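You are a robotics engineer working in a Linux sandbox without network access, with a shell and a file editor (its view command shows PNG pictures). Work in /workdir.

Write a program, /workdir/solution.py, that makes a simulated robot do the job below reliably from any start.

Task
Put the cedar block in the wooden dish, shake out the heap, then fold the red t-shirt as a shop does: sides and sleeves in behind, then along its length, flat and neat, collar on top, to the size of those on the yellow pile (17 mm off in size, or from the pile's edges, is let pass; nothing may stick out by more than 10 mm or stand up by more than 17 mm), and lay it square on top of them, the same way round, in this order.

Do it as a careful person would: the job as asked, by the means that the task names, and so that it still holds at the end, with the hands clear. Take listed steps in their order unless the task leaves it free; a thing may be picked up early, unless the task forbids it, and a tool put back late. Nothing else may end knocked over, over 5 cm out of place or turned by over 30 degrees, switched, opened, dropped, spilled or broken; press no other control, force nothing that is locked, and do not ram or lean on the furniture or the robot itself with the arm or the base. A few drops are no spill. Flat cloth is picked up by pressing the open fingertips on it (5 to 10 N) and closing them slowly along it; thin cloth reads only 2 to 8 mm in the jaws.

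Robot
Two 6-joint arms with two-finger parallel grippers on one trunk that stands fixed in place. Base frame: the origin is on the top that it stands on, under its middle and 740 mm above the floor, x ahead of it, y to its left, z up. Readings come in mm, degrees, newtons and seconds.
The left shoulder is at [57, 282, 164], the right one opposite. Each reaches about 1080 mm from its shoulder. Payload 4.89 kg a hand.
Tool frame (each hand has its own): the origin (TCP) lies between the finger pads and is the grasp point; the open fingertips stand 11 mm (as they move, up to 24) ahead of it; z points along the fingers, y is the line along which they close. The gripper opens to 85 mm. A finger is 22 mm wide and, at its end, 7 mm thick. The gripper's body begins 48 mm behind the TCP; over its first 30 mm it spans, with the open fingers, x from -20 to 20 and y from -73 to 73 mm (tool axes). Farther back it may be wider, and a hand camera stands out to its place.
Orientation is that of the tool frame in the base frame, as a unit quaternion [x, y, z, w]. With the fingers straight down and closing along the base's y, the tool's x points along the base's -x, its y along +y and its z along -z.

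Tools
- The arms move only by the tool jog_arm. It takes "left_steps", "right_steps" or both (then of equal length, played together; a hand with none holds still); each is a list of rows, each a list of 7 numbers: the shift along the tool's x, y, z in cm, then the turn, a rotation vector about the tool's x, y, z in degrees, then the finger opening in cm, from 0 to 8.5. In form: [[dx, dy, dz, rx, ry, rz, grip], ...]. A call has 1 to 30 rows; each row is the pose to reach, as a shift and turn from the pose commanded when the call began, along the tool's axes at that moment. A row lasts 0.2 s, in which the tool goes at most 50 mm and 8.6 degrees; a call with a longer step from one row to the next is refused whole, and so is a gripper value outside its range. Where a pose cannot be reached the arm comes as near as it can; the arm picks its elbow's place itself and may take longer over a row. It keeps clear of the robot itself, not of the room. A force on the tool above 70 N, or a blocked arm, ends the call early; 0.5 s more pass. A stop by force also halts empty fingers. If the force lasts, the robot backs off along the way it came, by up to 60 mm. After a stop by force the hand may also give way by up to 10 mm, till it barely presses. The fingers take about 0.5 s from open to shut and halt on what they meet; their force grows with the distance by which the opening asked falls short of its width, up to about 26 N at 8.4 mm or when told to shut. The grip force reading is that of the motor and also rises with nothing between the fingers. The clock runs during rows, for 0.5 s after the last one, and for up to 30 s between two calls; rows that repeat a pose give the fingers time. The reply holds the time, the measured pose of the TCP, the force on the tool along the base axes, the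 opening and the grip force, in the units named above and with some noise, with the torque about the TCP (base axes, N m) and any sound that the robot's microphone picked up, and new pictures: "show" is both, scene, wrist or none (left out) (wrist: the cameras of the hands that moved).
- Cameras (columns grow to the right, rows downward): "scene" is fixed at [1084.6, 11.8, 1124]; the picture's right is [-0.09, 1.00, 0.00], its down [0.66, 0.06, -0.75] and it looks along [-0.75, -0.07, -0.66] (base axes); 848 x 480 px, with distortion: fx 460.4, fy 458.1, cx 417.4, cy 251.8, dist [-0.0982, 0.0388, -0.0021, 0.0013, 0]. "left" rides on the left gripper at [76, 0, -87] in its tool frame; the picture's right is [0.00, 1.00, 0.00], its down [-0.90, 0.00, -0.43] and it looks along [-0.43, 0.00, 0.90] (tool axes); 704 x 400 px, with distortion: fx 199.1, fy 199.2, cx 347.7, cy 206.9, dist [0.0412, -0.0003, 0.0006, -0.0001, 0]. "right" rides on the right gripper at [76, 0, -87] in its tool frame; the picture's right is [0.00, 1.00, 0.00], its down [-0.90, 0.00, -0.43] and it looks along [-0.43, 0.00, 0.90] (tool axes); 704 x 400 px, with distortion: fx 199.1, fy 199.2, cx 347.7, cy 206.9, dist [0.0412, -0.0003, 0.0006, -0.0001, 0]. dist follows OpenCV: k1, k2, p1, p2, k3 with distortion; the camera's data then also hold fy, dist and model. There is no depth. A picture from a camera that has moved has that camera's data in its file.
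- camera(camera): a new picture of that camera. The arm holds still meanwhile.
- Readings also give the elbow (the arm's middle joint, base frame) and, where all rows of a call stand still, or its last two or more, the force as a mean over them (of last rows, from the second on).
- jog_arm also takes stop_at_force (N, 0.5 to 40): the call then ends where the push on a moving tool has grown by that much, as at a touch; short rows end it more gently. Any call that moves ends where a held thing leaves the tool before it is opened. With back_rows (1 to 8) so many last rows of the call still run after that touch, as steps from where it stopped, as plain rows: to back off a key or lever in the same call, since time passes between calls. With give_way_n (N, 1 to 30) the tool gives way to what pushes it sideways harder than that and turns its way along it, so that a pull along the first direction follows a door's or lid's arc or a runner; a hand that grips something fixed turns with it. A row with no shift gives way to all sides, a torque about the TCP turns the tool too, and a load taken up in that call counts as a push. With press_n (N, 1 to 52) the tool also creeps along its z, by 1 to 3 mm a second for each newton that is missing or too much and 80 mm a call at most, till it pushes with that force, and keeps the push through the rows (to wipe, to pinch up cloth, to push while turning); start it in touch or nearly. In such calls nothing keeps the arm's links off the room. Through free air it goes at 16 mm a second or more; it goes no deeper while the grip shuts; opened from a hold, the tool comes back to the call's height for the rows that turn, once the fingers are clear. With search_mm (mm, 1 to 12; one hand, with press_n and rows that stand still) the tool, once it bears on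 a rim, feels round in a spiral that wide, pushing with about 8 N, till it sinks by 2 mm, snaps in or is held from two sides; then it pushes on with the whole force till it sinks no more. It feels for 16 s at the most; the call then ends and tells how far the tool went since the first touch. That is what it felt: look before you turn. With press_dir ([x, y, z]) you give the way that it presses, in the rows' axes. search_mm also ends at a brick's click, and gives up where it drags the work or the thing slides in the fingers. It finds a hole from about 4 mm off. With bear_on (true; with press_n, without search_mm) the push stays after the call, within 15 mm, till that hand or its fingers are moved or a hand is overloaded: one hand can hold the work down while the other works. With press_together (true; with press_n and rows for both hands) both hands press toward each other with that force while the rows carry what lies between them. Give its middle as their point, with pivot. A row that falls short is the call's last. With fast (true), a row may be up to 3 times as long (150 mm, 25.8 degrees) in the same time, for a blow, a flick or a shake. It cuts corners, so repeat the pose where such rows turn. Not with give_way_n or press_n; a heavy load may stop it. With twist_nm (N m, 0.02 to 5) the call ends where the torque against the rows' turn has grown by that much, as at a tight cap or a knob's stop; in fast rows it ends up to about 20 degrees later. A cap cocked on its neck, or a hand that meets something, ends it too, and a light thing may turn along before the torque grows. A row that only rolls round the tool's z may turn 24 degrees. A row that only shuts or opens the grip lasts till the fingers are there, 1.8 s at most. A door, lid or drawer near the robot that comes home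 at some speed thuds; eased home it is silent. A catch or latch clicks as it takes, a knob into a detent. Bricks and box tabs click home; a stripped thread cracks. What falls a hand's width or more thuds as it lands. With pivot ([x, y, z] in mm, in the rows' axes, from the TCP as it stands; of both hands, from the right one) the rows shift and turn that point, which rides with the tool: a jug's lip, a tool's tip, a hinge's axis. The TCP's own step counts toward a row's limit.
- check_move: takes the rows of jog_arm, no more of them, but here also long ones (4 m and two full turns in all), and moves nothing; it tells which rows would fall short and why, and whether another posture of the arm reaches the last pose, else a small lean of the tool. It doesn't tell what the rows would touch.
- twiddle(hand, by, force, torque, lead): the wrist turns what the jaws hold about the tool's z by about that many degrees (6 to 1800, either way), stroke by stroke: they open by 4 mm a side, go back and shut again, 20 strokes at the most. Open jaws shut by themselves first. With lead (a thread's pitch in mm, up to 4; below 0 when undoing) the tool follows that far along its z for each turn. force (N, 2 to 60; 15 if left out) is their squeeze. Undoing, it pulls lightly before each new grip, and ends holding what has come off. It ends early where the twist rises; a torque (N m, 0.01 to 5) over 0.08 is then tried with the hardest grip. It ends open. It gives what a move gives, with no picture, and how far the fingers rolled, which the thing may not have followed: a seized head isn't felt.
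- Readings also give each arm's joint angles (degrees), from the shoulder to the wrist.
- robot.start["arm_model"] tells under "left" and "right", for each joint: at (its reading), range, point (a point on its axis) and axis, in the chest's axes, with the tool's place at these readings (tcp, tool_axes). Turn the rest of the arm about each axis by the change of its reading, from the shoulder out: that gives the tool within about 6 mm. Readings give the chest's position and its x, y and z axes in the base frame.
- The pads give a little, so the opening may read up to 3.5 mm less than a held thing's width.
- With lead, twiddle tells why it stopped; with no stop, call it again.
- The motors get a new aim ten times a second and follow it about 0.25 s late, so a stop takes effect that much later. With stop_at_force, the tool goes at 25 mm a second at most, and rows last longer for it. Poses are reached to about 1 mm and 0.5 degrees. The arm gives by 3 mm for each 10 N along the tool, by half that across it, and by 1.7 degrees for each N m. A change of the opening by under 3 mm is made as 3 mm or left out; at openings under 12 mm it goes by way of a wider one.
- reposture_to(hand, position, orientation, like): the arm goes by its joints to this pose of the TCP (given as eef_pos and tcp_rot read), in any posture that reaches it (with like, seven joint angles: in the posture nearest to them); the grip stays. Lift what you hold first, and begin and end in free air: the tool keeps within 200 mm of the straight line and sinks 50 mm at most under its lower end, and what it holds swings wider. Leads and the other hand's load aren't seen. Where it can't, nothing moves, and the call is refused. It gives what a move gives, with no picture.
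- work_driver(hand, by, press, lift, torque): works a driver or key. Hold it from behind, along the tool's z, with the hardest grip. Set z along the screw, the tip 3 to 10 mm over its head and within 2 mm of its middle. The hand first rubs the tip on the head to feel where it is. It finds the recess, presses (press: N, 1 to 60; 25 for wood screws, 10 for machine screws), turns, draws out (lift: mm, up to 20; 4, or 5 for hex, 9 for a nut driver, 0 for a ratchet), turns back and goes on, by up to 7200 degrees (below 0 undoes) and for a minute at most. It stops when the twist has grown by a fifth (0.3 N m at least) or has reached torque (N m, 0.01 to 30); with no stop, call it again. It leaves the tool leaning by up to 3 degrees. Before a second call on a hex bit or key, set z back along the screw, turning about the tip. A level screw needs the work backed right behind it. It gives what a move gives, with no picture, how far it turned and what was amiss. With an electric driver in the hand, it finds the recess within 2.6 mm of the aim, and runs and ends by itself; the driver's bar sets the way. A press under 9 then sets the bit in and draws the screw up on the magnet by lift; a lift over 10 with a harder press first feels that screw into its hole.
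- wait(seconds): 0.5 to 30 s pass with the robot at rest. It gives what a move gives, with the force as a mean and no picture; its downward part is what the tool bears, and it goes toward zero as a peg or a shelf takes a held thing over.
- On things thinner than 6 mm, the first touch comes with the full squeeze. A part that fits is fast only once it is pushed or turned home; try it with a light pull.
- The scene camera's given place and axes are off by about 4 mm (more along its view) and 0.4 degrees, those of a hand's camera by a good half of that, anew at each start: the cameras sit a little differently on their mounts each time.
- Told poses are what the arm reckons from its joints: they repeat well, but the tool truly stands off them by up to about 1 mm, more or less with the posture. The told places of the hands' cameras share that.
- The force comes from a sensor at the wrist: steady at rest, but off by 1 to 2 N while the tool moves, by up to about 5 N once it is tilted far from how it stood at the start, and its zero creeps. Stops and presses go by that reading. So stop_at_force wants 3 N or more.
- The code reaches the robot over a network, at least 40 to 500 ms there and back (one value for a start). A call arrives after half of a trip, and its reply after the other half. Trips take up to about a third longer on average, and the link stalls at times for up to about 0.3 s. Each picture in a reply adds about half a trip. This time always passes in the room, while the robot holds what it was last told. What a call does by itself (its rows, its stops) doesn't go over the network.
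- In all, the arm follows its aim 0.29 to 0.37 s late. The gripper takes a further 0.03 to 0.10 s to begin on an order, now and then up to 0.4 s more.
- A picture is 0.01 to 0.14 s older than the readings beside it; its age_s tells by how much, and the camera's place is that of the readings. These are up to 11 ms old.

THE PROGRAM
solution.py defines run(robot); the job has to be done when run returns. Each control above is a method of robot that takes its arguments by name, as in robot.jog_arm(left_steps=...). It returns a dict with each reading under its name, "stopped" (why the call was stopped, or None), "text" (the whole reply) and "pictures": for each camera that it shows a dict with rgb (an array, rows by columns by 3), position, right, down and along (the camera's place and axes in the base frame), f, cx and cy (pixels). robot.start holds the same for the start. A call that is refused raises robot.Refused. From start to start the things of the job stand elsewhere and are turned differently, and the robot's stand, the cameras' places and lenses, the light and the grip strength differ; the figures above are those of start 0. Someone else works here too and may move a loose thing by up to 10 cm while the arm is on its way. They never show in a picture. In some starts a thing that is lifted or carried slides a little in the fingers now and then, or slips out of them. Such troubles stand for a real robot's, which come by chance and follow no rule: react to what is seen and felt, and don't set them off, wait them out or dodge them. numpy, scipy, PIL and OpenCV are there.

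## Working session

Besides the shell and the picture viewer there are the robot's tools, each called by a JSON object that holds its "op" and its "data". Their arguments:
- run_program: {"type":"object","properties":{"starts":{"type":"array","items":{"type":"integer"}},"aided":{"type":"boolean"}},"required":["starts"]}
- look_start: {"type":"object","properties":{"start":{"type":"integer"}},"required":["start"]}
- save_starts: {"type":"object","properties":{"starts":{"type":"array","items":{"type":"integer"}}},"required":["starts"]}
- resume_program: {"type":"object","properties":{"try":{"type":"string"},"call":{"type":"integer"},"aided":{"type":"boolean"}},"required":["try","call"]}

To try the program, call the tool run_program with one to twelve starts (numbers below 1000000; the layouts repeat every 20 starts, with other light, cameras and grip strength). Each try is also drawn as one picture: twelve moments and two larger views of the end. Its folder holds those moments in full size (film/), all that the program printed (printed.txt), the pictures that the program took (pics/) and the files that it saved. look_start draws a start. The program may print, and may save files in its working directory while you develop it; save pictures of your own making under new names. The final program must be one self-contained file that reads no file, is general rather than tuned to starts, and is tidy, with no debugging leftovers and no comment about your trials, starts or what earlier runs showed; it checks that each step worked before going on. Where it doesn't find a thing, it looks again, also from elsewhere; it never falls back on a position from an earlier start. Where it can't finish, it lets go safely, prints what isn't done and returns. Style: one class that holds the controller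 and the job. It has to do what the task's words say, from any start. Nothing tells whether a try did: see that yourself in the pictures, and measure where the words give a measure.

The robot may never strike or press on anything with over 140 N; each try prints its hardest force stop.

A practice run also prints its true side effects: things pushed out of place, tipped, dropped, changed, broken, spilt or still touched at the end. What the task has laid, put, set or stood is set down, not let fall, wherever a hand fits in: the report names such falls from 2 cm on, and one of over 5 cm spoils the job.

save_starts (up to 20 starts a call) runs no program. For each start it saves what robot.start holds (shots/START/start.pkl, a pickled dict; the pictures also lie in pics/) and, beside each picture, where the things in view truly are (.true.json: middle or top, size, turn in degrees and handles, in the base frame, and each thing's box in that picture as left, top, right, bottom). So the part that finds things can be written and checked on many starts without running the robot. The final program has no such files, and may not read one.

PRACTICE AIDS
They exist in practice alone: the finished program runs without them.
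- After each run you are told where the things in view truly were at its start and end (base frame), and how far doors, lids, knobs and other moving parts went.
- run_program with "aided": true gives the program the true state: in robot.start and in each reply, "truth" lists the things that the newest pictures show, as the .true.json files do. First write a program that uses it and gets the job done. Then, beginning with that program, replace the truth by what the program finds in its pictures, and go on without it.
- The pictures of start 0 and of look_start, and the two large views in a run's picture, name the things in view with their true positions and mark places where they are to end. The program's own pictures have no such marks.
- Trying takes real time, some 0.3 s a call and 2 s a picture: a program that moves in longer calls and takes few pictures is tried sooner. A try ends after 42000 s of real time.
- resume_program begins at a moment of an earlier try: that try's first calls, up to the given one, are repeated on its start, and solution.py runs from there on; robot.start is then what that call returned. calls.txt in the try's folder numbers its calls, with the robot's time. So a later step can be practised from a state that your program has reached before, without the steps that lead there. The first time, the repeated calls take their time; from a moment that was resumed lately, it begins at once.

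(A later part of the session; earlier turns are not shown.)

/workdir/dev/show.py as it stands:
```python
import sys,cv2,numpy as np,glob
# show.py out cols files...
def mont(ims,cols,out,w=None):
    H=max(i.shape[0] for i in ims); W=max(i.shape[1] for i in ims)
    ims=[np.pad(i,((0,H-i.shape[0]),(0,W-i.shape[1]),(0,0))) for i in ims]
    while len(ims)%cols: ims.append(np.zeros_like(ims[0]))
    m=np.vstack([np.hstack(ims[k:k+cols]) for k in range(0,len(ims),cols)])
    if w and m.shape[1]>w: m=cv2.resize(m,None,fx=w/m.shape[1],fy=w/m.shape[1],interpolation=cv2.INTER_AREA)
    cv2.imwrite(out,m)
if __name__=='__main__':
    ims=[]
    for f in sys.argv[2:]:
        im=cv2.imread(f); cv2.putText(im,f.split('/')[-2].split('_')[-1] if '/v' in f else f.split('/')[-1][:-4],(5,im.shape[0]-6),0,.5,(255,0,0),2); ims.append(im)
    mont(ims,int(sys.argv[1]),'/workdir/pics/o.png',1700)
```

{"op": "run_program", "data": {"starts": [200,201,203,206,208,210,211,214,215,216,218,219]}}

```text
start 200: the program ran to its end; ended at 443 s after 147 calls; force stops 0; side effects: none; picture: runs/060_start200/film.png
truly, at the start (base frame, mm): cedar block middle [489.0, 259.0, 51.0], turned 94.0 degrees; wooden dish top [442.0, -495.0, 5.0], turned 85.0 degrees; red t-shirt middle [159.0, 197.0, 31.0], its own corners (two of the hem, then the upper outer ends) [[227.0, 200.0, 2.0], [169.0, 195.0, 2.0], [124.0, 295.0, 1.0], [214.0, 123.0, 1.0]], the middle of its top edge [59.0, 205.0, 2.0], 20% lying open; folded child t-shirt middle [471.0, 262.0, 31.0], turned 80.0 degrees; folded child t-shirt middle [474.0, 265.0, 10.0], turned 78.0 degrees
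truly, at the end (base frame, mm): cedar block middle [446.0, -495.0, 14.0], turned 175.0 degrees; wooden dish top [442.0, -495.0, 5.0], turned 85.0 degrees; red t-shirt middle [474.0, 247.0, 52.0], its own corners (two of the hem, then the upper outer ends) [[386.0, 235.0, 52.0], [391.0, 280.0, 52.0], [417.0, 218.0, 63.0], [487.0, 182.0, 51.0]], the middle of its top edge [360.0, 260.0, 43.0], 29% lying open; folded child t-shirt middle [472.0, 262.0, 31.0], turned 80.0 degrees; folded child t-shirt middle [475.0, 265.0, 10.0], turned 78.0 degrees; wooden dish middle [442.0, -495.0, 12.0], turned 85.0 degrees
setback: stopped in row 4 (right hand): the held thing left the tool; the commanded pose is now the measured one
done

start 201: the program ran to its end; ended at 342 s after 117 calls; force stops 0; side effects: none; picture: runs/060_start201/film.png
truly, at the start (base frame, mm): cedar block middle [435.0, 156.0, 51.0], turned 109.0 degrees; wooden dish top [473.0, -518.0, 5.0], turned 71.0 degrees; red t-shirt middle [134.0, 201.0, 31.0], its own corners (two of the hem, then the upper outer ends) [[201.0, 194.0, 2.0], [142.0, 198.0, 2.0], [113.0, 303.0, 1.0], [178.0, 120.0, 1.0]], the middle of its top edge [35.0, 224.0, 2.0], 21% lying open; folded child t-shirt middle [417.0, 155.0, 31.0], turned 95.0 degrees; folded child t-shirt middle [419.0, 158.0, 10.0], turned 93.0 degrees
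truly, at the end (base frame, mm): cedar block middle [474.0, -517.0, 14.0], turned 161.0 degrees; wooden dish top [473.0, -518.0, 5.0], turned 71.0 degrees; red t-shirt middle [424.0, 150.0, 53.0], its own corners (two of the hem, then the upper outer ends) [[346.0, 91.0, 51.0], [353.0, 159.0, 47.0], [383.0, 96.0, 60.0], [424.0, 86.0, 51.0]], the middle of its top edge [306.0, 140.0, 43.0], 29% lying open; wooden dish middle [473.0, -518.0, 12.0], turned 71.0 degrees; folded child t-shirt middle [417.0, 155.0, 31.0], turned 95.0 degrees; folded child t-shirt middle [419.0, 158.0, 10.0], turned 93.0 degrees
done

start 203: the program ran to its end; ended at 1353 s after 395 calls; force stops 0; side effects: none; picture: runs/060_start203/film.png
truly, at the start (base frame, mm): cedar block middle [481.0, 276.0, 51.0], turned 115.0 degrees; wooden dish top [519.0, -486.0, 5.0], turned 82.0 degrees; red t-shirt middle [130.0, 210.0, 31.0], its own corners (two of the hem, then the upper outer ends) [[195.0, 226.0, 2.0], [139.0, 210.0, 1.0], [75.0, 299.0, 1.0], [198.0, 149.0, 1.0]], the middle of its top edge [29.0, 198.0, 2.0], 20% lying open; folded child t-shirt middle [464.0, 272.0, 31.0], turned 100.0 degrees; folded child t-shirt middle [466.0, 276.0, 10.0], turned 99.0 degrees
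truly, at the end (base frame, mm): cedar block middle [518.0, -489.0, 14.0], turned 172.0 degrees; wooden dish top [519.0, -486.0, 5.0], turned 82.0 degrees; red t-shirt middle [467.0, 270.0, 53.0], its own corners (two of the hem, then the upper outer ends) [[402.0, 212.0, 51.0], [419.0, 314.0, 47.0], [428.0, 198.0, 58.0], [433.0, 264.0, 50.0]], the middle of its top edge [355.0, 259.0, 43.0], 29% lying open; folded child t-shirt middle [465.0, 271.0, 31.0], turned 101.0 degrees; folded child t-shirt middle [466.0, 275.0, 10.0], turned 99.0 degrees; wooden dish middle [519.0, -486.0, 12.0], turned 82.0 degrees
setback: the shirt does not lie square on the pile
setback: stopped in row 14 (left hand): the held thing left the tool; the commanded pose is now the measured one
setback: the cloth is not in the left hand
setback: the shirt does not lie square on the pile
done

start 206: the program ran to its end; ended at 778 s after 232 calls; force stops 0; side effects: none; picture: runs/060_start206/film.png
truly, at the start (base frame, mm): cedar block middle [311.0, 221.0, 51.0], turned 138.0 degrees; wooden dish top [325.0, -501.0, 5.0], turned 101.0 degrees; red t-shirt middle [-25.0, 161.0, 31.0], its own corners (two of the hem, then the upper outer ends) [[41.0, 147.0, 2.0], [-17.0, 156.0, 2.0], [-37.0, 264.0, 1.0], [11.0, 75.0, 1.0]], the middle of its top edge [-121.0, 192.0, 2.0], 20% lying open
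truly, at the end (base frame, mm): cedar block middle [325.0, -501.0, 14.0], turned 10.0 degrees; wooden dish top [325.0, -501.0, 5.0], turned 101.0 degrees; red t-shirt middle [303.0, 222.0, 52.0], its own corners (two of the hem, then the upper outer ends) [[238.0, 162.0, 51.0], [221.0, 220.0, 47.0], [301.0, 161.0, 55.0], [301.0, 187.0, 51.0]], the middle of its top edge [215.0, 151.0, 43.0], 29% lying open; wooden dish middle [325.0, -501.0, 12.0], turned 101.0 degrees; folded child t-shirt middle [296.0, 212.0, 31.0], turned 123.0 degrees; folded child t-shirt middle [297.0, 215.0, 10.0], turned 122.0 degrees
done

start 208: the program ran to its end; ended at 306 s after 109 calls; force stops 0; side effects: none; picture: runs/060_start208/film.png
truly, at the start (base frame, mm): cedar block middle [466.0, 214.0, 51.0], turned 74.0 degrees; wooden dish top [479.0, -528.0, 5.0], turned 89.0 degrees; red t-shirt middle [102.0, 175.0, 31.0], its own corners (two of the hem, then the upper outer ends) [[168.0, 162.0, 2.0], [110.0, 171.0, 2.0], [90.0, 277.0, 1.0], [139.0, 90.0, 1.0]], the middle of its top edge [5.0, 205.0, 2.0], 21% lying open; folded child t-shirt middle [450.0, 224.0, 31.0], turned 60.0 degrees; folded child t-shirt middle [454.0, 225.0, 10.0], turned 58.0 degrees
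truly, at the end (base frame, mm): cedar block middle [483.0, -526.0, 14.0], turned -1.0 degrees; wooden dish top [479.0, -528.0, 5.0], turned 89.0 degrees; red t-shirt middle [451.0, 220.0, 52.0], its own corners (two of the hem, then the upper outer ends) [[358.0, 235.0, 51.0], [383.0, 294.0, 50.0], [401.0, 224.0, 47.0], [458.0, 184.0, 46.0]], the middle of its top edge [354.0, 270.0, 43.0], 29% lying open; folded child t-shirt middle [448.0, 223.0, 31.0], turned 58.0 degrees; folded child t-shirt middle [452.0, 224.0, 10.0], turned 57.0 degrees; wooden dish middle [479.0, -528.0, 12.0], turned 89.0 degrees
done

start 210: the program ran to its end; ended at 702 s after 212 calls; force stops 0; side effects: none; picture: runs/060_start210/film.png
truly, at the start (base frame, mm): cedar block middle [319.0, 327.0, 51.0], turned 126.0 degrees; wooden dish top [280.0, -494.0, 5.0], turned 74.0 degrees; red t-shirt middle [6.0, 150.0, 31.0], its own corners (two of the hem, then the upper outer ends) [[73.0, 158.0, 2.0], [15.0, 149.0, 1.0], [-37.0, 244.0, 1.0], [67.0, 80.0, 1.0]], the middle of its top edge [-95.0, 150.0, 2.0], 20% lying open; folded child t-shirt middle [302.0, 320.0, 31.0], turned 111.0 degrees; folded child t-shirt middle [304.0, 324.0, 10.0], turned 110.0 degrees
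truly, at the end (base frame, mm): cedar block middle [283.0, -497.0, 14.0], turned 164.0 degrees; wooden dish top [280.0, -494.0, 5.0], turned 74.0 degrees; red t-shirt middle [305.0, 315.0, 53.0], its own corners (two of the hem, then the upper outer ends) [[242.0, 255.0, 51.0], [223.0, 302.0, 51.0], [271.0, 261.0, 63.0], [347.0, 271.0, 55.0]], the middle of its top edge [198.0, 274.0, 41.0], 29% lying open; folded child t-shirt middle [303.0, 320.0, 31.0], turned 111.0 degrees; folded child t-shirt middle [304.0, 324.0, 10.0], turned 110.0 degrees; wooden dish middle [280.0, -494.0, 12.0], turned 74.0 degrees
done

start 211: the program ran to its end; ended at 362 s after 123 calls; force stops 0; side effects: none; picture: runs/060_start211/film.png
truly, at the start (base frame, mm): cedar block middle [467.0, 256.0, 51.0], turned 107.0 degrees; wooden dish top [449.0, -543.0, 5.0], turned 105.0 degrees; red t-shirt middle [129.0, 144.0, 31.0], its own corners (two of the hem, then the upper outer ends) [[192.0, 169.0, 2.0], [138.0, 145.0, 2.0], [63.0, 223.0, 1.0], [206.0, 92.0, 1.0]], the middle of its top edge [32.0, 117.0, 2.0], 20% lying open; folded child t-shirt middle [449.0, 255.0, 31.0], turned 93.0 degrees; folded child t-shirt middle [451.0, 258.0, 10.0], turned 91.0 degrees
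truly, at the end (base frame, mm): cedar block middle [451.0, -541.0, 14.0], turned -166.0 degrees; wooden dish top [449.0, -543.0, 5.0], turned 105.0 degrees; red t-shirt middle [454.0, 253.0, 52.0], its own corners (two of the hem, then the upper outer ends) [[382.0, 196.0, 50.0], [369.0, 272.0, 49.0], [426.0, 214.0, 66.0], [398.0, 228.0, 48.0]], the middle of its top edge [332.0, 248.0, 41.0], 31% lying open; folded child t-shirt middle [449.0, 255.0, 31.0], turned 93.0 degrees; folded child t-shirt middle [452.0, 258.0, 10.0], turned 91.0 degrees; wooden dish middle [449.0, -543.0, 12.0], turned 105.0 degrees
setback: the cloth is not in the right hand
done

start 214: the program ran to its end; ended at 632 s after 179 calls; force stops 0; side effects: none; picture: runs/060_start214/film.png
truly, at the start (base frame, mm): cedar block middle [330.0, 275.0, 51.0], turned 95.0 degrees; wooden dish top [363.0, -505.0, 5.0], turned 120.0 degrees; red t-shirt middle [6.0, 198.0, 31.0], its own corners (two of the hem, then the upper outer ends) [[74.0, 194.0, 2.0], [15.0, 195.0, 2.0], [-19.0, 299.0, 1.0], [54.0, 119.0, 1.0]], the middle of its top edge [-93.0, 216.0, 2.0], 21% lying open
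truly, at the end (base frame, mm): cedar block middle [364.0, -507.0, 14.0], turned -149.0 degrees; wooden dish top [363.0, -505.0, 5.0], turned 120.0 degrees; red t-shirt middle [324.0, 277.0, 52.0], its own corners (two of the hem, then the upper outer ends) [[244.0, 259.0, 51.0], [249.0, 310.0, 50.0], [270.0, 236.0, 55.0], [296.0, 250.0, 51.0]], the middle of its top edge [211.0, 297.0, 43.0], 30% lying open; folded child t-shirt middle [312.0, 278.0, 31.0], turned 81.0 degrees; wooden dish middle [363.0, -505.0, 12.0], turned 120.0 degrees; folded child t-shirt middle [315.0, 280.0, 10.0], turned 80.0 degrees
done

start 215: the program ran to its end; ended at 479 s after 159 calls; force stops 0; side effects: none; picture: runs/060_start215/film.png
truly, at the start (base frame, mm): cedar block middle [348.0, 203.0, 51.0], turned 112.0 degrees; wooden dish top [403.0, -534.0, 5.0], turned 90.0 degrees; red t-shirt middle [7.0, 197.0, 31.0], its own corners (two of the hem, then the upper outer ends) [[71.0, 220.0, 2.0], [17.0, 198.0, 1.0], [-54.0, 280.0, 2.0], [82.0, 142.0, 1.0]], the middle of its top edge [-92.0, 175.0, 2.0], 21% lying open; folded child t-shirt middle [331.0, 200.0, 31.0], turned 98.0 degrees; folded child t-shirt middle [333.0, 204.0, 10.0], turned 96.0 degrees
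truly, at the end (base frame, mm): cedar block middle [407.0, -534.0, 14.0], turned 180.0 degrees; wooden dish top [403.0, -534.0, 5.0], turned 90.0 degrees; red t-shirt middle [336.0, 206.0, 52.0], its own corners (two of the hem, then the upper outer ends) [[251.0, 171.0, 52.0], [255.0, 222.0, 49.0], [290.0, 152.0, 57.0], [347.0, 193.0, 46.0]], the middle of its top edge [224.0, 184.0, 43.0], 28% lying open; wooden dish middle [403.0, -534.0, 12.0], turned 90.0 degrees; folded child t-shirt middle [331.0, 200.0, 31.0], turned 98.0 degrees; folded child t-shirt middle [333.0, 204.0, 10.0], turned 96.0 degrees
done

start 216: the program ran to its end; ended at 2160 s after 565 calls; force stops 0; side effects: none; picture: runs/060_start216/film.png
truly, at the start (base frame, mm): cedar block middle [436.0, 291.0, 51.0], turned 103.0 degrees; wooden dish top [460.0, -565.0, 5.0], turned 79.0 degrees; red t-shirt middle [154.0, 205.0, 30.0], its own corners (two of the hem, then the upper outer ends) [[222.0, 200.0, 2.0], [163.0, 202.0, 1.0], [130.0, 306.0, 1.0], [200.0, 125.0, 1.0]], the middle of its top edge [54.0, 225.0, 2.0], 21% lying open; folded child t-shirt middle [418.0, 292.0, 31.0], turned 89.0 degrees; folded child t-shirt middle [421.0, 295.0, 10.0], turned 88.0 degrees
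truly, at the end (base frame, mm): cedar block middle [466.0, -564.0, 14.0], turned 169.0 degrees; wooden dish top [460.0, -565.0, 5.0], turned 79.0 degrees; red t-shirt middle [427.0, 295.0, 52.0], its own corners (two of the hem, then the upper outer ends) [[349.0, 259.0, 49.0], [358.0, 329.0, 48.0], [371.0, 268.0, 64.0], [437.0, 234.0, 51.0]], the middle of its top edge [309.0, 287.0, 43.0], 30% lying open; folded child t-shirt middle [419.0, 295.0, 31.0], turned 89.0 degrees; folded child t-shirt middle [421.0, 296.0, 10.0], turned 88.0 degrees; wooden dish middle [460.0, -565.0, 12.0], turned 79.0 degrees
setback: a fold did not come out neatly
setback: the shirt does not come to lie flat
setback: stopped in row 4 (left hand): the held thing left the tool; the commanded pose is now the measured one
setback: a fold did not come out neatly
setback: the shirt does not lie square on the pile
setback: the cloth is not in the left hand
done

start 218: the program ran to its end; ended at 957 s after 289 calls; force stops 0; side effects: none; picture: runs/060_start218/film.png
truly, at the start (base frame, mm): cedar block middle [450.0, 311.0, 51.0], turned 132.0 degrees; wooden dish top [458.0, -494.0, 5.0], turned 84.0 degrees; red t-shirt middle [167.0, 200.0, 31.0], its own corners (two of the hem, then the upper outer ends) [[233.0, 187.0, 2.0], [175.0, 196.0, 2.0], [155.0, 302.0, 1.0], [203.0, 115.0, 1.0]], the middle of its top edge [71.0, 230.0, 2.0], 20% lying open; folded child t-shirt middle [434.0, 303.0, 31.0], turned 118.0 degrees; folded child t-shirt middle [435.0, 307.0, 10.0], turned 116.0 degrees
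truly, at the end (base frame, mm): cedar block middle [456.0, -491.0, 14.0], turned 174.0 degrees; wooden dish top [458.0, -494.0, 5.0], turned 84.0 degrees; red t-shirt middle [436.0, 309.0, 52.0], its own corners (two of the hem, then the upper outer ends) [[348.0, 239.0, 52.0], [337.0, 283.0, 48.0], [406.0, 278.0, 48.0], [485.0, 358.0, 46.0]], the middle of its top edge [351.0, 240.0, 55.0], 27% lying open; folded child t-shirt middle [434.0, 303.0, 31.0], turned 118.0 degrees; folded child t-shirt middle [435.0, 307.0, 10.0], turned 116.0 degrees; wooden dish middle [458.0, -494.0, 12.0], turned 84.0 degrees
setback: stopped in row 21 (left hand): the held thing left the tool; the commanded pose is now the measured one
setback: the folded shirt cannot be taken where it lies
setback: the folded shirt cannot be taken where it lies
setback: the folded shirt cannot be taken where it lies
setback: the folded shirt cannot be taken where it lies
setback: the folded shirt cannot be taken where it lies
setback: the folded shirt cannot be taken where it lies
setback: the folded shirt cannot be taken where it lies
setback: a fold did not come out neatly
setback: the cloth is not in the left hand
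setback: the cloth is not in the left hand
done

start 219: the program ran to its end; ended at 370 s after 117 calls; force stops 0; side effects: none; picture: runs/060_start219/film.png
truly, at the start (base frame, mm): cedar block middle [414.0, 117.0, 51.0], turned 111.0 degrees; wooden dish top [433.0, -483.0, 5.0], turned 68.0 degrees; red t-shirt middle [49.0, 160.0, 31.0], its own corners (two of the hem, then the upper outer ends) [[117.0, 165.0, 2.0], [59.0, 158.0, 2.0], [12.0, 256.0, 1.0], [107.0, 88.0, 1.0]], the middle of its top edge [-52.0, 165.0, 2.0], 21% lying open; folded child t-shirt middle [396.0, 115.0, 31.0], turned 97.0 degrees; folded child t-shirt middle [399.0, 118.0, 10.0], turned 95.0 degrees; wooden dish middle [433.0, -483.0, 12.0], turned 68.0 degrees
truly, at the end (base frame, mm): cedar block middle [436.0, -483.0, 14.0], turned 158.0 degrees; wooden dish top [433.0, -483.0, 5.0], turned 68.0 degrees; red t-shirt middle [401.0, 119.0, 52.0], its own corners (two of the hem, then the upper outer ends) [[327.0, 67.0, 49.0], [316.0, 144.0, 50.0], [371.0, 71.0, 62.0], [389.0, 42.0, 54.0]], the middle of its top edge [286.0, 113.0, 43.0], 30% lying open; wooden dish middle [433.0, -483.0, 12.0], turned 68.0 degrees; folded child t-shirt middle [397.0, 115.0, 31.0], turned 97.0 degrees; folded child t-shirt middle [399.0, 118.0, 10.0], turned 95.0 degrees
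done
```

```bash
cd /workdir; ls; ls runs | tail -20; cp -r src dev/src_060; wc -l src/*; cat dev/lib.py | head -80
```

```text
dev
log.txt
pics
runs
shots
solution.py
src
start0
052_start189
053_start189
054_start189
055_start189
056_start189
057_start189
058_start189
059_start189
060_start200
060_start201
060_start203
060_start206
060_start208
060_start210
060_start211
060_start214
060_start215
060_start216
060_start218
060_start219
  254 src/a_head.py
  299 src/b_see.py
  805 src/c_job.py
    4 src/z_run.py
 1362 total
import sys,time,json,pickle,glob,os; sys.path.insert(0,'/workdir/dev')
for _f in sorted(glob.glob('/workdir/src/[a-c]_*.py')): exec(compile(open(_f).read(),_f,'exec'))
exec(open('/workdir/dev/draw.py').read())
from show import mont
def load(p):
    c=json.load(open(p[:-4]+'.json')); c['rgb']=cv2.imread(p)[...,::-1].copy()
    for k in('position','right','down','along'): c[k]=np.array(c[k],float)
    return c
def pic_of(r,call):
    d=f'/workdir/runs/{r[:3]}_start{r[4:]}'
    calls=[int(l.split()[0]) for l in open(d+'/calls.txt') if l.strip().endswith('camera')]
    fs=[f for f in sorted(glob.glob(d+'/pics/*.png')) if '/000_' not in f]
    return load(fs[calls.index(call)-len(calls)])
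```

```bash
cd /workdir; cat src/c_job.py | sed -n 1,520p
```

```text
# ---------------------------------------------------------------------------- the job

PARKED = {"left": pose((520, 420), 280, 0, 85), "right": pose((470, -300), 280, 0, 85)}
ASIDE = {"left": pose((520, 570), 280, 0, 85), "right": pose((480, -520), 280, 0, 85)}
# Where the left hand may wait while the right one reaches across, close by the left shoulder.
WAITING = (ASIDE["left"], pose((640, 340), 330, 0, 85), pose((520, 200), 520, 0, 85))
PILE_SIZE, PILE_TOP = vec(229, 189), 42
DISH_SIZE, DISH_FLOOR = vec(160, 110), 6
BLOCK_SIZE, BLOCK_HEIGHT = vec(65, 35), 18
FOLDED_LENGTH = 245
# No new attempt is begun after so many seconds.
PATIENCE = 2200
# Ways to let go, as rows of (shift, opening): on the spot, stroking a pinched rim flat, and off a fold.
LET_GO = ((0, 20), (0, 20), (8, 20))
STROKE = ((4, 20), (8, 20), (17, 20), (25, 20), (34, 20), (42, 20))
OFF_FOLD = ((4, 14), (9, 24), (14, 34), (14, 34), (18, 34))
# The last stops of the hands on their way onto the pile: (along, to the left, height, turn).
ONTO_PILE = np.array([(-74, 5, 136, -3), (-36, 2, 112, -2), (-7, 1, 74, -1.5), (1, 1, 62, -1.5), (0, 1, 54, -1.5)])


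def other(hand):
    return HANDS[hand == "left"]


def either_way(*pairs):
    """Pairs of places for the left and the right hand, or the other way about."""
    return [np.array(pairs, float), np.array(pairs, float)[:, ::-1]]


class ShirtFolder:
    def __init__(self, robot):
        self.robot = robot
        self.reply = robot.start
        self.at = {hand: self.measured(hand) for hand in HANDS}
        self.edge = 650.0
        self.pile = self.dish = self.work = None
        self.holding = ()
        self.ends = []
        self.tried = []
        self.setbacks = 0
        self.luck = np.random.default_rng(0)

    # ------------------------------------------------------------------------ moving

    def measured(self, hand):
        axes = Rotation.from_quat(self.reply[hand + "_tcp_rot"]).as_matrix()
        lean = -unit(axes[:2, 2]) * np.degrees(np.arccos(np.clip(-axes[2, 2], -1, 1)))
        joints = self.reply[hand + "_joint angles"]
        rough = (joints[0] - joints[6]) * (1 if hand == "right" else -1)
        yaw = rough + wrap(bearing(-(tilting(lean).T @ axes)[:2, 0]) - rough)
        opening = min(self.opening(hand), 85) * (self.opening(hand) > 12)
        return np.r_[self.reply[hand + "_eef_pos"] + fingertips(axes, opening), yaw, lean, opening]

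    def opening(self, hand):
        return self.reply[hand + "_opening"]

    def plan(self, goals, step=45, exact=""):
        """Rows through each hand's list of poses, and the least clearance on the way.

        The wrists lean as they need to, except where exact says: at the "end" or in "all" rows.
        """
        count = max(len(poses) for poses in goals.values())
        corners = {hand: np.array(([self.at[hand]] + list(goals.get(hand, [self.at[hand]] * count)))) for hand in HANDS}
        counts = np.maximum(*(rows_needed(corners[hand], step, 7.5) for hand in HANDS))
        paths = {hand: spread(corners[hand], counts) for hand in HANDS}
        for hand in goals:
            paths[hand][1:, 6] = np.repeat(corners[hand][1:, 6], counts)
        fixed = np.zeros(counts.sum() + 1, bool)
        fixed[[0, -1]] = True, exact == "end"
        for hand in goals:
            if exact != "all" and pair_room(paths, self.edge)[~fixed].min(initial=99) < 12:
                others = arm_shape(other(hand), paths[other(hand)])[0]
                paths[hand] = best_leans(hand, paths[hand], fixed, others, self.edge)
        counts = np.maximum(*(rows_needed(paths[hand], max(step + 1, 47), 8) for hand in HANDS))
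        paths = {hand: spread(paths[hand], counts) for hand in HANDS}
        rooms = pair_room(paths, self.edge)
        room = rooms.min() - min(rooms[0], 0)
        if room < -2 and step > 20 and exact != "all":
            return self.plan(goals, 16, exact)
        return {hand: paths[hand][1:] for hand in goals}, room

    def play(self, paths, room, **options):
        """Send planned rows to the arms. Tells whether they ended at a touch that was asked for."""
        if room < -6:
            raise RuntimeError("the arms have no room for a move")
        count = max(len(path) for path in paths.values())
        most = 29 if max(np.ptp(path[:, 3]) for path in paths.values()) < 140 else 18
        for rows in np.array_split(np.arange(count), -(-count // most)):
            steps = {}
            for hand, path in paths.items():
                begin = self.at[hand] if hand in self.holding else self.measured(hand)
                tcp, axes = tool_frames(np.vstack([begin, path[rows]]))
                turns = Rotation.from_matrix(axes[0].T @ axes[1:]).as_rotvec(degrees=True)
                steps[hand + "_steps"] = np.column_stack([(tcp[1:] - tcp[0]) @ axes[0] / 10, turns, path[rows, 6] / 10])
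            pace = 3 if options.get("fast") else 1
            if any(length(step[0, :3]) > 4.9 * pace or length(step[0, 3:6]) > 8.4 * pace for step in steps.values()):
                steps = {name: np.vstack([step[0] * ([0.5] * 6 + [1]), step]) for name, step in steps.items()}
            try:
                self.reply = self.robot.jog_arm(**{name: step.tolist() for name, step in steps.items()}, **options)
            except self.robot.Refused as refusal:
                raise RuntimeError(str(refusal)) from refusal
            short = False
            for hand, path in paths.items():
                self.at[hand] = path[rows[-1]]
                behind = length(tool_frames(path[rows[-1:]])[0][0] - self.reply[hand + "_eef_pos"]) > 15
                if self.reply["stopped"] or behind:
                    self.at[hand] = self.measured(hand)
                    self.at[hand][6] *= hand not in self.holding
                    short = True
            if self.reply["stopped"] and "stop_at_force" in options:
                return True
            if short:
                raise RuntimeError(self.reply["stopped"] or "an arm fell short of its pose")
        return False

    def move(self, goals, step=45, exact="", **options):
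        return self.play(*self.plan(goals, step, exact), **options)

    def travel(self, goals, exact=""):
        """Rise, cross over and come down to a pose for each hand, the hands taking turns if they must."""
        up = {hand: changed(self.at[hand], max(125 - self.at[hand][2], 0)) for hand in goals}
        over = {hand: changed(goal, max(125 - goal[2], 0)) for hand, goal in goals.items()}
        parked = {hand: changed(PARKED[hand], opening=goal[6]) for hand, goal in goals.items()}
        detours = [[]] + [[{**up, hand: over[hand]}] for hand in goals if len(goals) > 1] + [[parked]]
        detours += [[{**up, hand: parked[hand]}, {**over, hand: parked[hand]}] for hand in goals if len(goals) > 1]
        plans = []
        for detour in detours:
            stops = [self.at, up] + detour + [over, goals]
            stops = [b for a, b in zip(stops, stops[1:]) if any(abs(a[hand] - b[hand]).max() > 0.1 for hand in goals)]
            if not stops:
                return
            plans.append(self.plan({hand: [stop[hand] for stop in stops] for hand in goals}, exact=exact))
            if plans[-1][1] > 0:
                break
        self.play(*max(plans, key=lambda plan: plan[1]))

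    def make_room(self):
        """Step the hands out of a tight place."""
        shifts = [vec(*(35 * heading(angle)), rise) for angle in range(0, 360, 45) for rise in (0, 20)] + [vec(0, 0, 0)]
        options = {hand: [changed(self.at[hand], shift[2], shift[:2]) for shift in shifts] for hand in HANDS}
        ends = {"left": np.repeat(options["left"], len(shifts), 0), "right": np.tile(options["right"], (len(shifts), 1))}
        room = pair_room(ends, self.edge)
        if room[-1] < 12:
            self.play({hand: ends[hand][[room.argmax()]] for hand in HANDS}, 0)

    # ------------------------------------------------------------------------ looking

    def picture(self, hand):
        return self.robot.camera(camera=hand)["pictures"][hand]

    def look(self, hand, place, height):
        """A picture from so high above a place, with the other hand out of the way."""
        view = pose(place + vec(60, 0), height, 0, 85, (8, 0))
        clear = ASIDE if (place[1] > 0) == (hand == "right") and abs(place[1]) > 40 else PARKED
        with suppress(RuntimeError):
            self.travel({hand: view, other(hand): clear[other(hand)]})
        return self.picture(hand)

    def search(self, name, find, hand, places, height):
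        """Look for a thing from above one place or several, then from around there."""
        for shift in ((0, 0, 0), (-70, 70, 40), (-70, -90, 40), (50, 0, 70)):
            for place in np.atleast_2d(places):
                found = find(self.look(hand, place + shift[:2], height + shift[2]))
                if found is not None:
                    return found
        raise RuntimeError(f"the {name} is not to be seen")

    def on_table(self, picture, height):
        colour, seen = plan_view(picture, height)
        return colour, seen, GRID[..., 0] < self.edge + 25

    def find_pile(self, picture):
        colour, seen, table = self.on_table(picture, PILE_TOP - 8)
        pile = best_box(yellowness(colour) * table, (0.19, 0.12), seen, PILE_SIZE, 35)
        if pile is not None:
            ahead, aside = np.moveaxis(in_box(pile, GRID), -1, 0)
            near, far = (colour[..., 2][(abs(ahead - end) < 22) & (abs(aside) < 45)].std() for end in (72, -72))
            pile.angle += 180 * (far > near)
        return pile

    def find_dish(self, picture):
        colour, seen, table = self.on_table(picture, 20)
        return best_box(colour @ vec(2, -1, -0.5) * table, (0.31, 0.24, 0.42), seen, DISH_SIZE, 22)

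    def find_block(self, picture):
        """The block, and the height of what it stands on: the pile, the dish or the top."""
        for floor in (PILE_TOP, DISH_FLOOR, 0):
            colour, seen, table = self.on_table(picture, floor + BLOCK_HEIGHT - 3)
            block = best_box(colour[..., 0] * table, (0.33, 0.26, 0.42), seen, BLOCK_SIZE, 21)
            if block is not None:
                on_pile, in_dish = (within(box, block.middle) > 0 for box in (self.pile, self.dish))
                block.floor = PILE_TOP * on_pile + DISH_FLOOR * in_dish
                if abs(block.floor - floor) < 10:
                    return block
        return None

    def find_cloth(self, picture, height=3):
        colour, seen, table = self.on_table(picture, height)
        found = patches(ndimage.binary_closing(is_red(colour) & seen & table, iterations=2), 9000)
        if not found:
            return None
        cloth = read_shirt(colour, found[0])
        cloth.middle, cloth.whole = GRID[cloth.mask].mean(0), in_view(cloth.mask, seen)
        return cloth

    def see_pile(self):
        self.pile = self.search("pile", self.find_pile, "left", self.pile.middle, 330)

    def see_work(self):
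        """Look at the cloth that is being folded, from above where it was left."""
        for _ in range(2):
            on_pile = within(self.pile, self.work.middle) > 0
            hand, height, level = ("left", 330, PILE_TOP + 10) if on_pile else ("right", 380, 7)
            place = np.clip(self.work.middle, (230, -330), (520, 340))
            cloth = self.search("shirt", lambda picture: self.find_cloth(picture, level), hand, place, height)
            expected, self.work = self.work.middle, read_folds(cloth, self.work.angle)
            if cloth.whole and length(self.work.middle - expected) < 90:
                break
        return self.work

    def see_shirt(self):
        """Look at the loose cloth; its depth map leaves out the places where it cannot be pinched."""
        cloth = self.search("shirt", self.find_cloth, "right", vec(self.edge - 270, -120), 470)
        if not cloth.whole:
            place = np.clip(cloth.middle + (30, 0), (170, -300), (520, 30))
            cloth = self.search("shirt", self.find_cloth, "right", place, 480)
        floors, rims = self.footing(GRID)
        cloth.depth = cloth.depth - rims - 16 * (floors > 0)
        return cloth

    def survey(self):
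        self.travel({"left": pose((500, 250), 420, 0, 85, (8, 0)), "right": pose((430, -300), 470, 0, 85, (6, 0))})
        first, from_left = self.picture("right"), self.picture("left")
        self.travel({"right": pose((540, -160), 470, 0, 85, (6, 0))})
        self.edge = front_edge(first, self.picture("right"))
        self.dish = self.find_dish(first) or self.search("dish", self.find_dish, "right", vec(self.edge - 170, -460), 350)
        self.pile = self.find_pile(from_left) or self.search("pile", self.find_pile, "left", vec(self.edge - 170, 230), 380)

    # ------------------------------------------------------------------------ the block

    def one_hand_stance(self, hand, places, height, yaws, opening, idle=ASIDE):
        """For each place, the hand's best pose there while the other one is idle, and its cost."""
        pitches = vec(0, 12, -12, 24, -24, 34, -34)
        options = stance_options(places, height, np.tile(yaws, (len(places), 1)), pitches, opening)
        balls, room = arm_room(hand, options.reshape(-1, 7) + HALF_WAY_DOWN, self.edge)
        room = np.minimum(room, ball_gap(balls, arm_shape(other(hand), idle[other(hand)][None])[0]) - ARM_GAP)
        cost = cramp(room).reshape(len(places), -1) + length(options[..., 4:6]) ** 2 / 40 + abs(options[..., 3]) / 90
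        return options[np.arange(len(places)), cost.argmin(1)], cost.min(1)

    def grip_on(self, box, height, opening):
        """The right hand's pose that closes across a box, and where the left hand waits meanwhile."""
        yaws, choices = wrap(2 * box.angle) / 2 + vec(0, 180, -180), []
        for count, left in enumerate(WAITING):
            grips, cost = self.one_hand_stance("right", box.middle[None], height, yaws, opening, {"left": left})
            choices.append((cost[0] + 20 * count, grips[0], left))
        return min(choices, key=lambda choice: choice[0])[1:]

    def take_block(self, near):
        places = [near, *np.linspace(self.dish.middle, self.pile.middle, 4)]
        block = self.search("block", self.find_block, "right", places, 260)
        for _ in range(4):
            grip, left = self.grip_on(block, block.floor + 5, 60)
            self.travel({"left": left, "right": changed(grip, 60)})
            before, block = block, self.find_block(self.picture("right")) or block
            if length(block.middle - before.middle) < 15:
                break
        grip, left = self.grip_on(block, block.floor + 5, 60)
        self.travel({"left": left, "right": changed(grip, 30)}, "end")
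        self.move({"right": [grip]}, 12, "all", stop_at_force=8)
        self.move({"right": [changed(self.at["right"], opening=0)]}, exact="all")
        self.holding = ("right",)
        self.check_grip("block", 12)

    def put_block(self):
        """Look at the dish from beside it, come in low and set the block down by touch."""
        for _ in range(4):
            down, left = self.grip_on(self.dish, DISH_FLOOR, 0)
            beside = 60 * heading(down[3]) + 130 * heading(down[3] + 90)
            self.travel({"left": left, "right": changed(down, 170, beside)})
            self.check_grip("block", 12)
            before, self.dish = self.dish, self.find_dish(self.picture("right")) or self.dish
            if length(self.dish.middle - before.middle) > 20:
                continue
            down = self.grip_on(self.dish, DISH_FLOOR, 0)[0]
            self.move({"right": [changed(down, 45, 0.7 * beside), changed(down, 45), changed(down, 30)]}, 30, "end")
            self.move({"right": [changed(down, -2)]}, 4, "all", stop_at_force=4)
            if self.at["right"][2] < DISH_FLOOR + 20:
                return self.release([(0, self.opening("right") + 14)] * 3)
        raise RuntimeError("the block does not go into the dish")

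    def see_block_in_dish(self):
        self.dish = self.search("dish", self.find_dish, "right", self.dish.middle, 240)
        block = self.find_block(self.picture("right"))
        return block is not None and block.floor == DISH_FLOOR

    def clear_pile(self):
        place = self.pile.middle
        for _ in range(6):
            try:
                self.take_block(place)
                self.put_block()
                place = self.dish.middle
            except RuntimeError as trouble:
                place = self.at["right"][:2]
                self.recover(trouble, cloth=False)
            if self.see_block_in_dish():
                return
            with suppress(RuntimeError):
                self.see_pile()
        raise RuntimeError("the block does not stay in the dish")

    # ------------------------------------------------------------------------ holding cloth

    def check_grip(self, name="cloth", least=1.0):
        for hand in self.holding:
            if self.opening(hand) < least:
                raise RuntimeError(f"the {name} is not in the {hand} hand")

    def release(self, rows, way=(0, 0)):
        """Open the fingers row by row while shifting along a way, and rise in the last row."""
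        rises = [0] * (len(rows) - 1) + [50]
        self.move({hand: [changed(self.at[hand], rise, shift * vec(*way), opening) for rise, (shift, opening) in zip(rises, rows)]
                   for hand in self.holding}, 30)
        self.holding = ()

    def footing(self, places):
        """The height that fingers come down on at places, and a cost where they would meet a rim."""
        pile, dish = within(self.pile, places), within(self.dish, places)
        rim = (pile > -40) & (pile < 15) | (dish > -45) | (places[..., 0] > self.edge - 8)
        return PILE_TOP * (pile > 0), 1000 * rim

    def doubt(self, hand, places):
        """A cost for places where that hand has already pinched in vain since the cloth was last laid."""
        return 200 * sum(length(places - stance[hand][:2]) < 25 for stance in self.tried if hand in stance)

    def stance_for(self, pair, twists=(0, 30, -30), floor=None, **manner):
        """Both hands' poses for a pinch at two places, and how awkward they are."""
        pair = np.array(pair, float)
        floors, rims = self.footing(pair) if floor is None else (floor, vec(0))
        stances, cost = best_stances(pair[None], 0.5, self.edge, twists, (0, 12, -12, 24, -24), **manner)
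        stances[0, :, 2] += floors
        return dict(zip(HANDS, stances[0])), cost[0] + rims.sum() + sum(map(self.doubt, HANDS, pair))

    def pinch(self, stance, inward=(0, 0)):
        """Press the open fingertips on the cloth and close them along it, onto the inward one if given."""
        self.tried.append(stance)
        self.travel({**ASIDE, **{hand: changed(goal, HOVER) for hand, goal in stance.items()}}, "end")
        closing = {}
        for hand, goal in stance.items():
            openings = [*np.linspace(goal[6], 13, round((goal[6] - 13) / 9) + 1), 0, 0]
            closing[hand] = [changed(goal, rise) for rise in (13, 8, 5, 3, 1, 0)]
            closing[hand] += [changed(goal, 0, vec(*inward) * (goal[6] - max(opening, 4)) / 2, opening) for opening in openings]
        try:
            self.move(closing, exact="all")
        finally:
            self.holding = tuple(stance)
        self.check_grip()

    def hold(self):
        """The held edge: its middle (x, y, z), the bearing of the line between the hands, and its width."""
        pair = np.array([self.at[hand][:3] for hand in self.holding])
        if len(pair) == 1:
            return np.r_[pair[0], 90, 0]
        return np.r_[pair.mean(0), line_of(pair), length(pair[0, :2] - pair[1, :2])]

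    def carried(self, stops):
        """The hands' poses that take the held edge through stops, given as hold() gives them."""
        now = self.hold()
        stops = np.vstack([now, stops])
        if len(self.holding) == 1:
            stops[:, 3:] = now[3:]
        stops = spread(stops, np.maximum(np.ceil(abs(np.diff(stops[:, 3])) / 18), 1).astype(int))[1:]
        return {hand: [pose(stop[:2] + (0.5 if hand == "left" else -0.5) * stop[4] * heading(stop[3]), stop[2],
                            self.at[hand][3] + stop[3] - now[3]) for stop in stops] for hand in self.holding}

    def carry(self, stops, step=45, **options):
        self.move(self.carried(stops), step, **options)
        self.check_grip()

    def hang(self, height, width=None):
        """Lift the cloth clear over the middle of the top, pull it taut between two hands and shake it."""
        start = self.hold()
        aside = {("left",): -10, ("right",): -130}.get(self.holding, -100)
        hanging = vec(min(self.edge - 130, 450), aside, height, 90, width or start[4])
        self.carry([start + (0, 0, 70, 0, 0), (start + hanging) / 2 + (0, 0, 90, 0, 0), hanging])
        if len(self.holding) == 2 and not width:
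            self.carry([np.r_[hanging[:4], 520]], 16, stop_at_force=3)
            hanging = self.hold() - (0, 0, 0, 0, 12)
        jerks = [(0, 0, 50), (0, 0, -35), (0, 0, -35), (40, 0, 50), (-30, 0, -35), (-30, 0, -35), (30, 0, 40)]
        self.carry([hanging] + [hanging + (*jerk, 0, 0) for jerk in jerks] + [hanging] * 4, 140, fast=True)

    def plan_lay(self, outline, later, width):
        """Where to end a lay (best first), so that the cloth lies free and can be reached later.

        All is given as (out from the held edge, along it toward the left hand). A later task is a
        list of choices; a choice is a pair of places to pinch, and any pairs to carry them to.
        """
        taken = self.pile.mask | self.dish.mask | (GRID[..., 0] < 10)
        for foot, radius in (((-7, 0), 60), ((60, 420), 85), ((60, -420), 85)):
            taken = taken | (length(GRID - foot) < radius)
        free = depth_in(~taken)
        deep = outline[:, 0].max()
        points = np.vstack([along(np.vstack([outline, outline[0]]), 35), along(np.array([(0, 0), (deep, 0)]), 70)])
        ends = np.array([(0, width / 2), (0, -width / 2)])
        tasks = [([[ends + (share * (deep + 130), 0)]], share * deep + 7, np.inf) for share in (0, 1, 0.5, 0.2)]
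        tasks[1:1] = [(choices, 0, most) for choices, most in later]

        def laid(lays, local):
            line = heading(lays[:, None, 2])
            return lays[:, None, :2] - leftward(line) * local[:, :1] + line * local[:, 1:]

        def awkward(lays, pairs, height):
            cost = 0
            for index, pair in enumerate(pairs):
                places, pinching = laid(lays, np.array(pair, float)), height < 20 and not index
                pitches = (0, 24, -24) if pinching else (0, 22, -22, 44, -44)
                cost = cost + best_stances(places, height, self.edge, (0,), pitches)[1]
                lacking = np.maximum(45 - sample(free, places), places[..., 0] - self.edge + 25)
                cost = cost + (height < 20) * (np.maximum(lacking, 0) ** 2).sum(1) / 4
            return cost

        def best(lays):
            cost = self.luck.uniform(0, 4 * min(self.setbacks, 6), len(lays))
            for drag, weight, overhang in ((0, 1, 1), (70, 0.05, 0.01)):
                where = laid(lays, points + (drag, 0))
                cost += weight * (np.maximum(28 - sample(free, where), 0) ** 2).sum(1) / 25
                cost += overhang * (np.maximum(where[..., 0] - self.edge + 18, 0) ** 2).sum(1) / 25
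            cost += (length(laid(lays, points).mean(1) - (self.edge - 280, -140)) / 100) ** 2
            for count, (choices, height, most) in enumerate(tasks):
                keep = np.argsort(cost)[:1200 // (count + 1)]
                lays, cost = lays[keep], cost[keep]
                cost += np.minimum(np.min([awkward(lays, pairs, height) for pairs in choices], 0), most)
            return lays[np.argsort(cost)]

        def lattice(*axes):
            return np.stack(np.meshgrid(*axes), -1).reshape(-1, 3).astype(float)

        rough = best(lattice(np.arange(60, 620, 35), np.arange(-400, 200, 35), np.arange(-30, 211, 12)))
        fine = best(rough[0] + lattice(np.arange(-24, 25, 12), np.arange(-24, 25, 12), (-6, 0, 6)))
        return np.vstack([fine[:3], rough[:12]])

    def lay(self, outline, held=((0, 1), (0, -1)), later=(), parting=LET_GO):
        """Lower the hanging cloth while drawing it over the top, and let go.

        The outline, the held pair and the later tasks share one frame; gives where that frame comes to lie.
        """
        held = np.array(held, float)
        edge = frame(held.mean(0), bearing(held[0] - held[1]) - 90)
        outline, width = in_box(edge, outline), self.hold()[4]
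        later = [([in_box(edge, np.array(pairs, float)) for pairs in choices], most) for choices, most in later]
        deep = outline[:, 0].max()
        for x, y, line in self.plan_lay(outline, later, max(width, 130)):
            out = heading(line - 90)
            stops = [np.r_[(x, y) + out * far, height, line, width]
                     for far, height in ((deep + 130, deep + 25), (22, 20), (0, 7), (-parting[-1][0], 7))]
            if self.plan(self.carried(stops))[1] > 2:
                break
        else:
            raise RuntimeError("there is no room to lay the shirt down")
        self.carry([stops[0]] * 3, 35)
        self.carry(stops[1:3], 35)
        self.ends, self.tried = [self.at[hand][:2] for hand in self.holding], []
        self.release(parting, -out)
        return frame(from_box(frame(vec(x, y), line - 90), in_box(edge, vec(0, 0))), line - 90 - edge.angle)

    def set_down(self, cloth):
        """Bring what is still in the hands down onto the top."""
        if cloth and self.hold()[2] > 170:
            self.hang(490, self.hold()[4])
            self.lay(ROPE)
        else:
            self.move({hand: [changed(self.at[hand], 10 * cloth - self.at[hand][2])] for hand in self.holding},
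                      12, stop_at_force=5)

    def recover(self, trouble, cloth=True):
        """Get free and put down whatever is still held after a step went wrong."""
        print("setback:", trouble)
        self.setbacks += 1
        empty = [hand for hand in self.holding if self.opening(hand) < 1]
        self.holding = tuple(hand for hand in self.holding if hand not in empty)
        with suppress(RuntimeError):
            self.make_room()
        with suppress(RuntimeError):
            if empty:
                self.move({hand: [changed(self.at[hand], 30, opening=20)] for hand in empty})
                self.travel({hand: ASIDE[hand] for hand in empty})
        for gently in (cloth, False):
            with suppress(RuntimeError):
                if self.holding:
                    self.set_down(gently)
                    break
        with suppress(RuntimeError):
            if self.holding:
                self.release([(0, 24 if cloth else 60)] * 3)

    # ------------------------------------------------------------------------ shaking out

    def draw_out(self, shirt):
        """Pick the heap up by one of its tips, shake it and draw it out over the top."""
        corners = np.vstack([tips(shirt.mask), shirt.middle])
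        places = np.array([inside(shirt.depth, corner, 12) for corner in corners])
        floors, liking = self.footing(places)
        liking = liking + length(corners - (self.edge - 250, -140)) / 15 - length(corners - shirt.middle) / 10
        choices = []
        for hand, yaws in (("left", np.arange(-120, 31, 30)), ("right", np.arange(-30, 121, 30))):
            stances, cost = self.one_hand_stance(hand, places, 0.5, yaws, 44)
            cost += liking + self.doubt(hand, places) + self.luck.normal(0, 1.5, len(cost))
            choices.append((cost.min(), hand, changed(stances[cost.argmin()], floors[cost.argmin()])))
        _, hand, stance = min(choices, key=lambda choice: choice[0])
        self.ends = []
        self.pinch({hand: stance})
        self.hang(490)
        self.lay(ROPE, later=[(either_way([(-12, 0), (420, 0)]), np.inf)])

    def open_up(self, shirt):
        """Take cloth that shows no known edge by an end that was held last and the tip farthest from there.

        A tip that hung lowest is a true corner of the shirt, so the newer of two ends is liked better.
```

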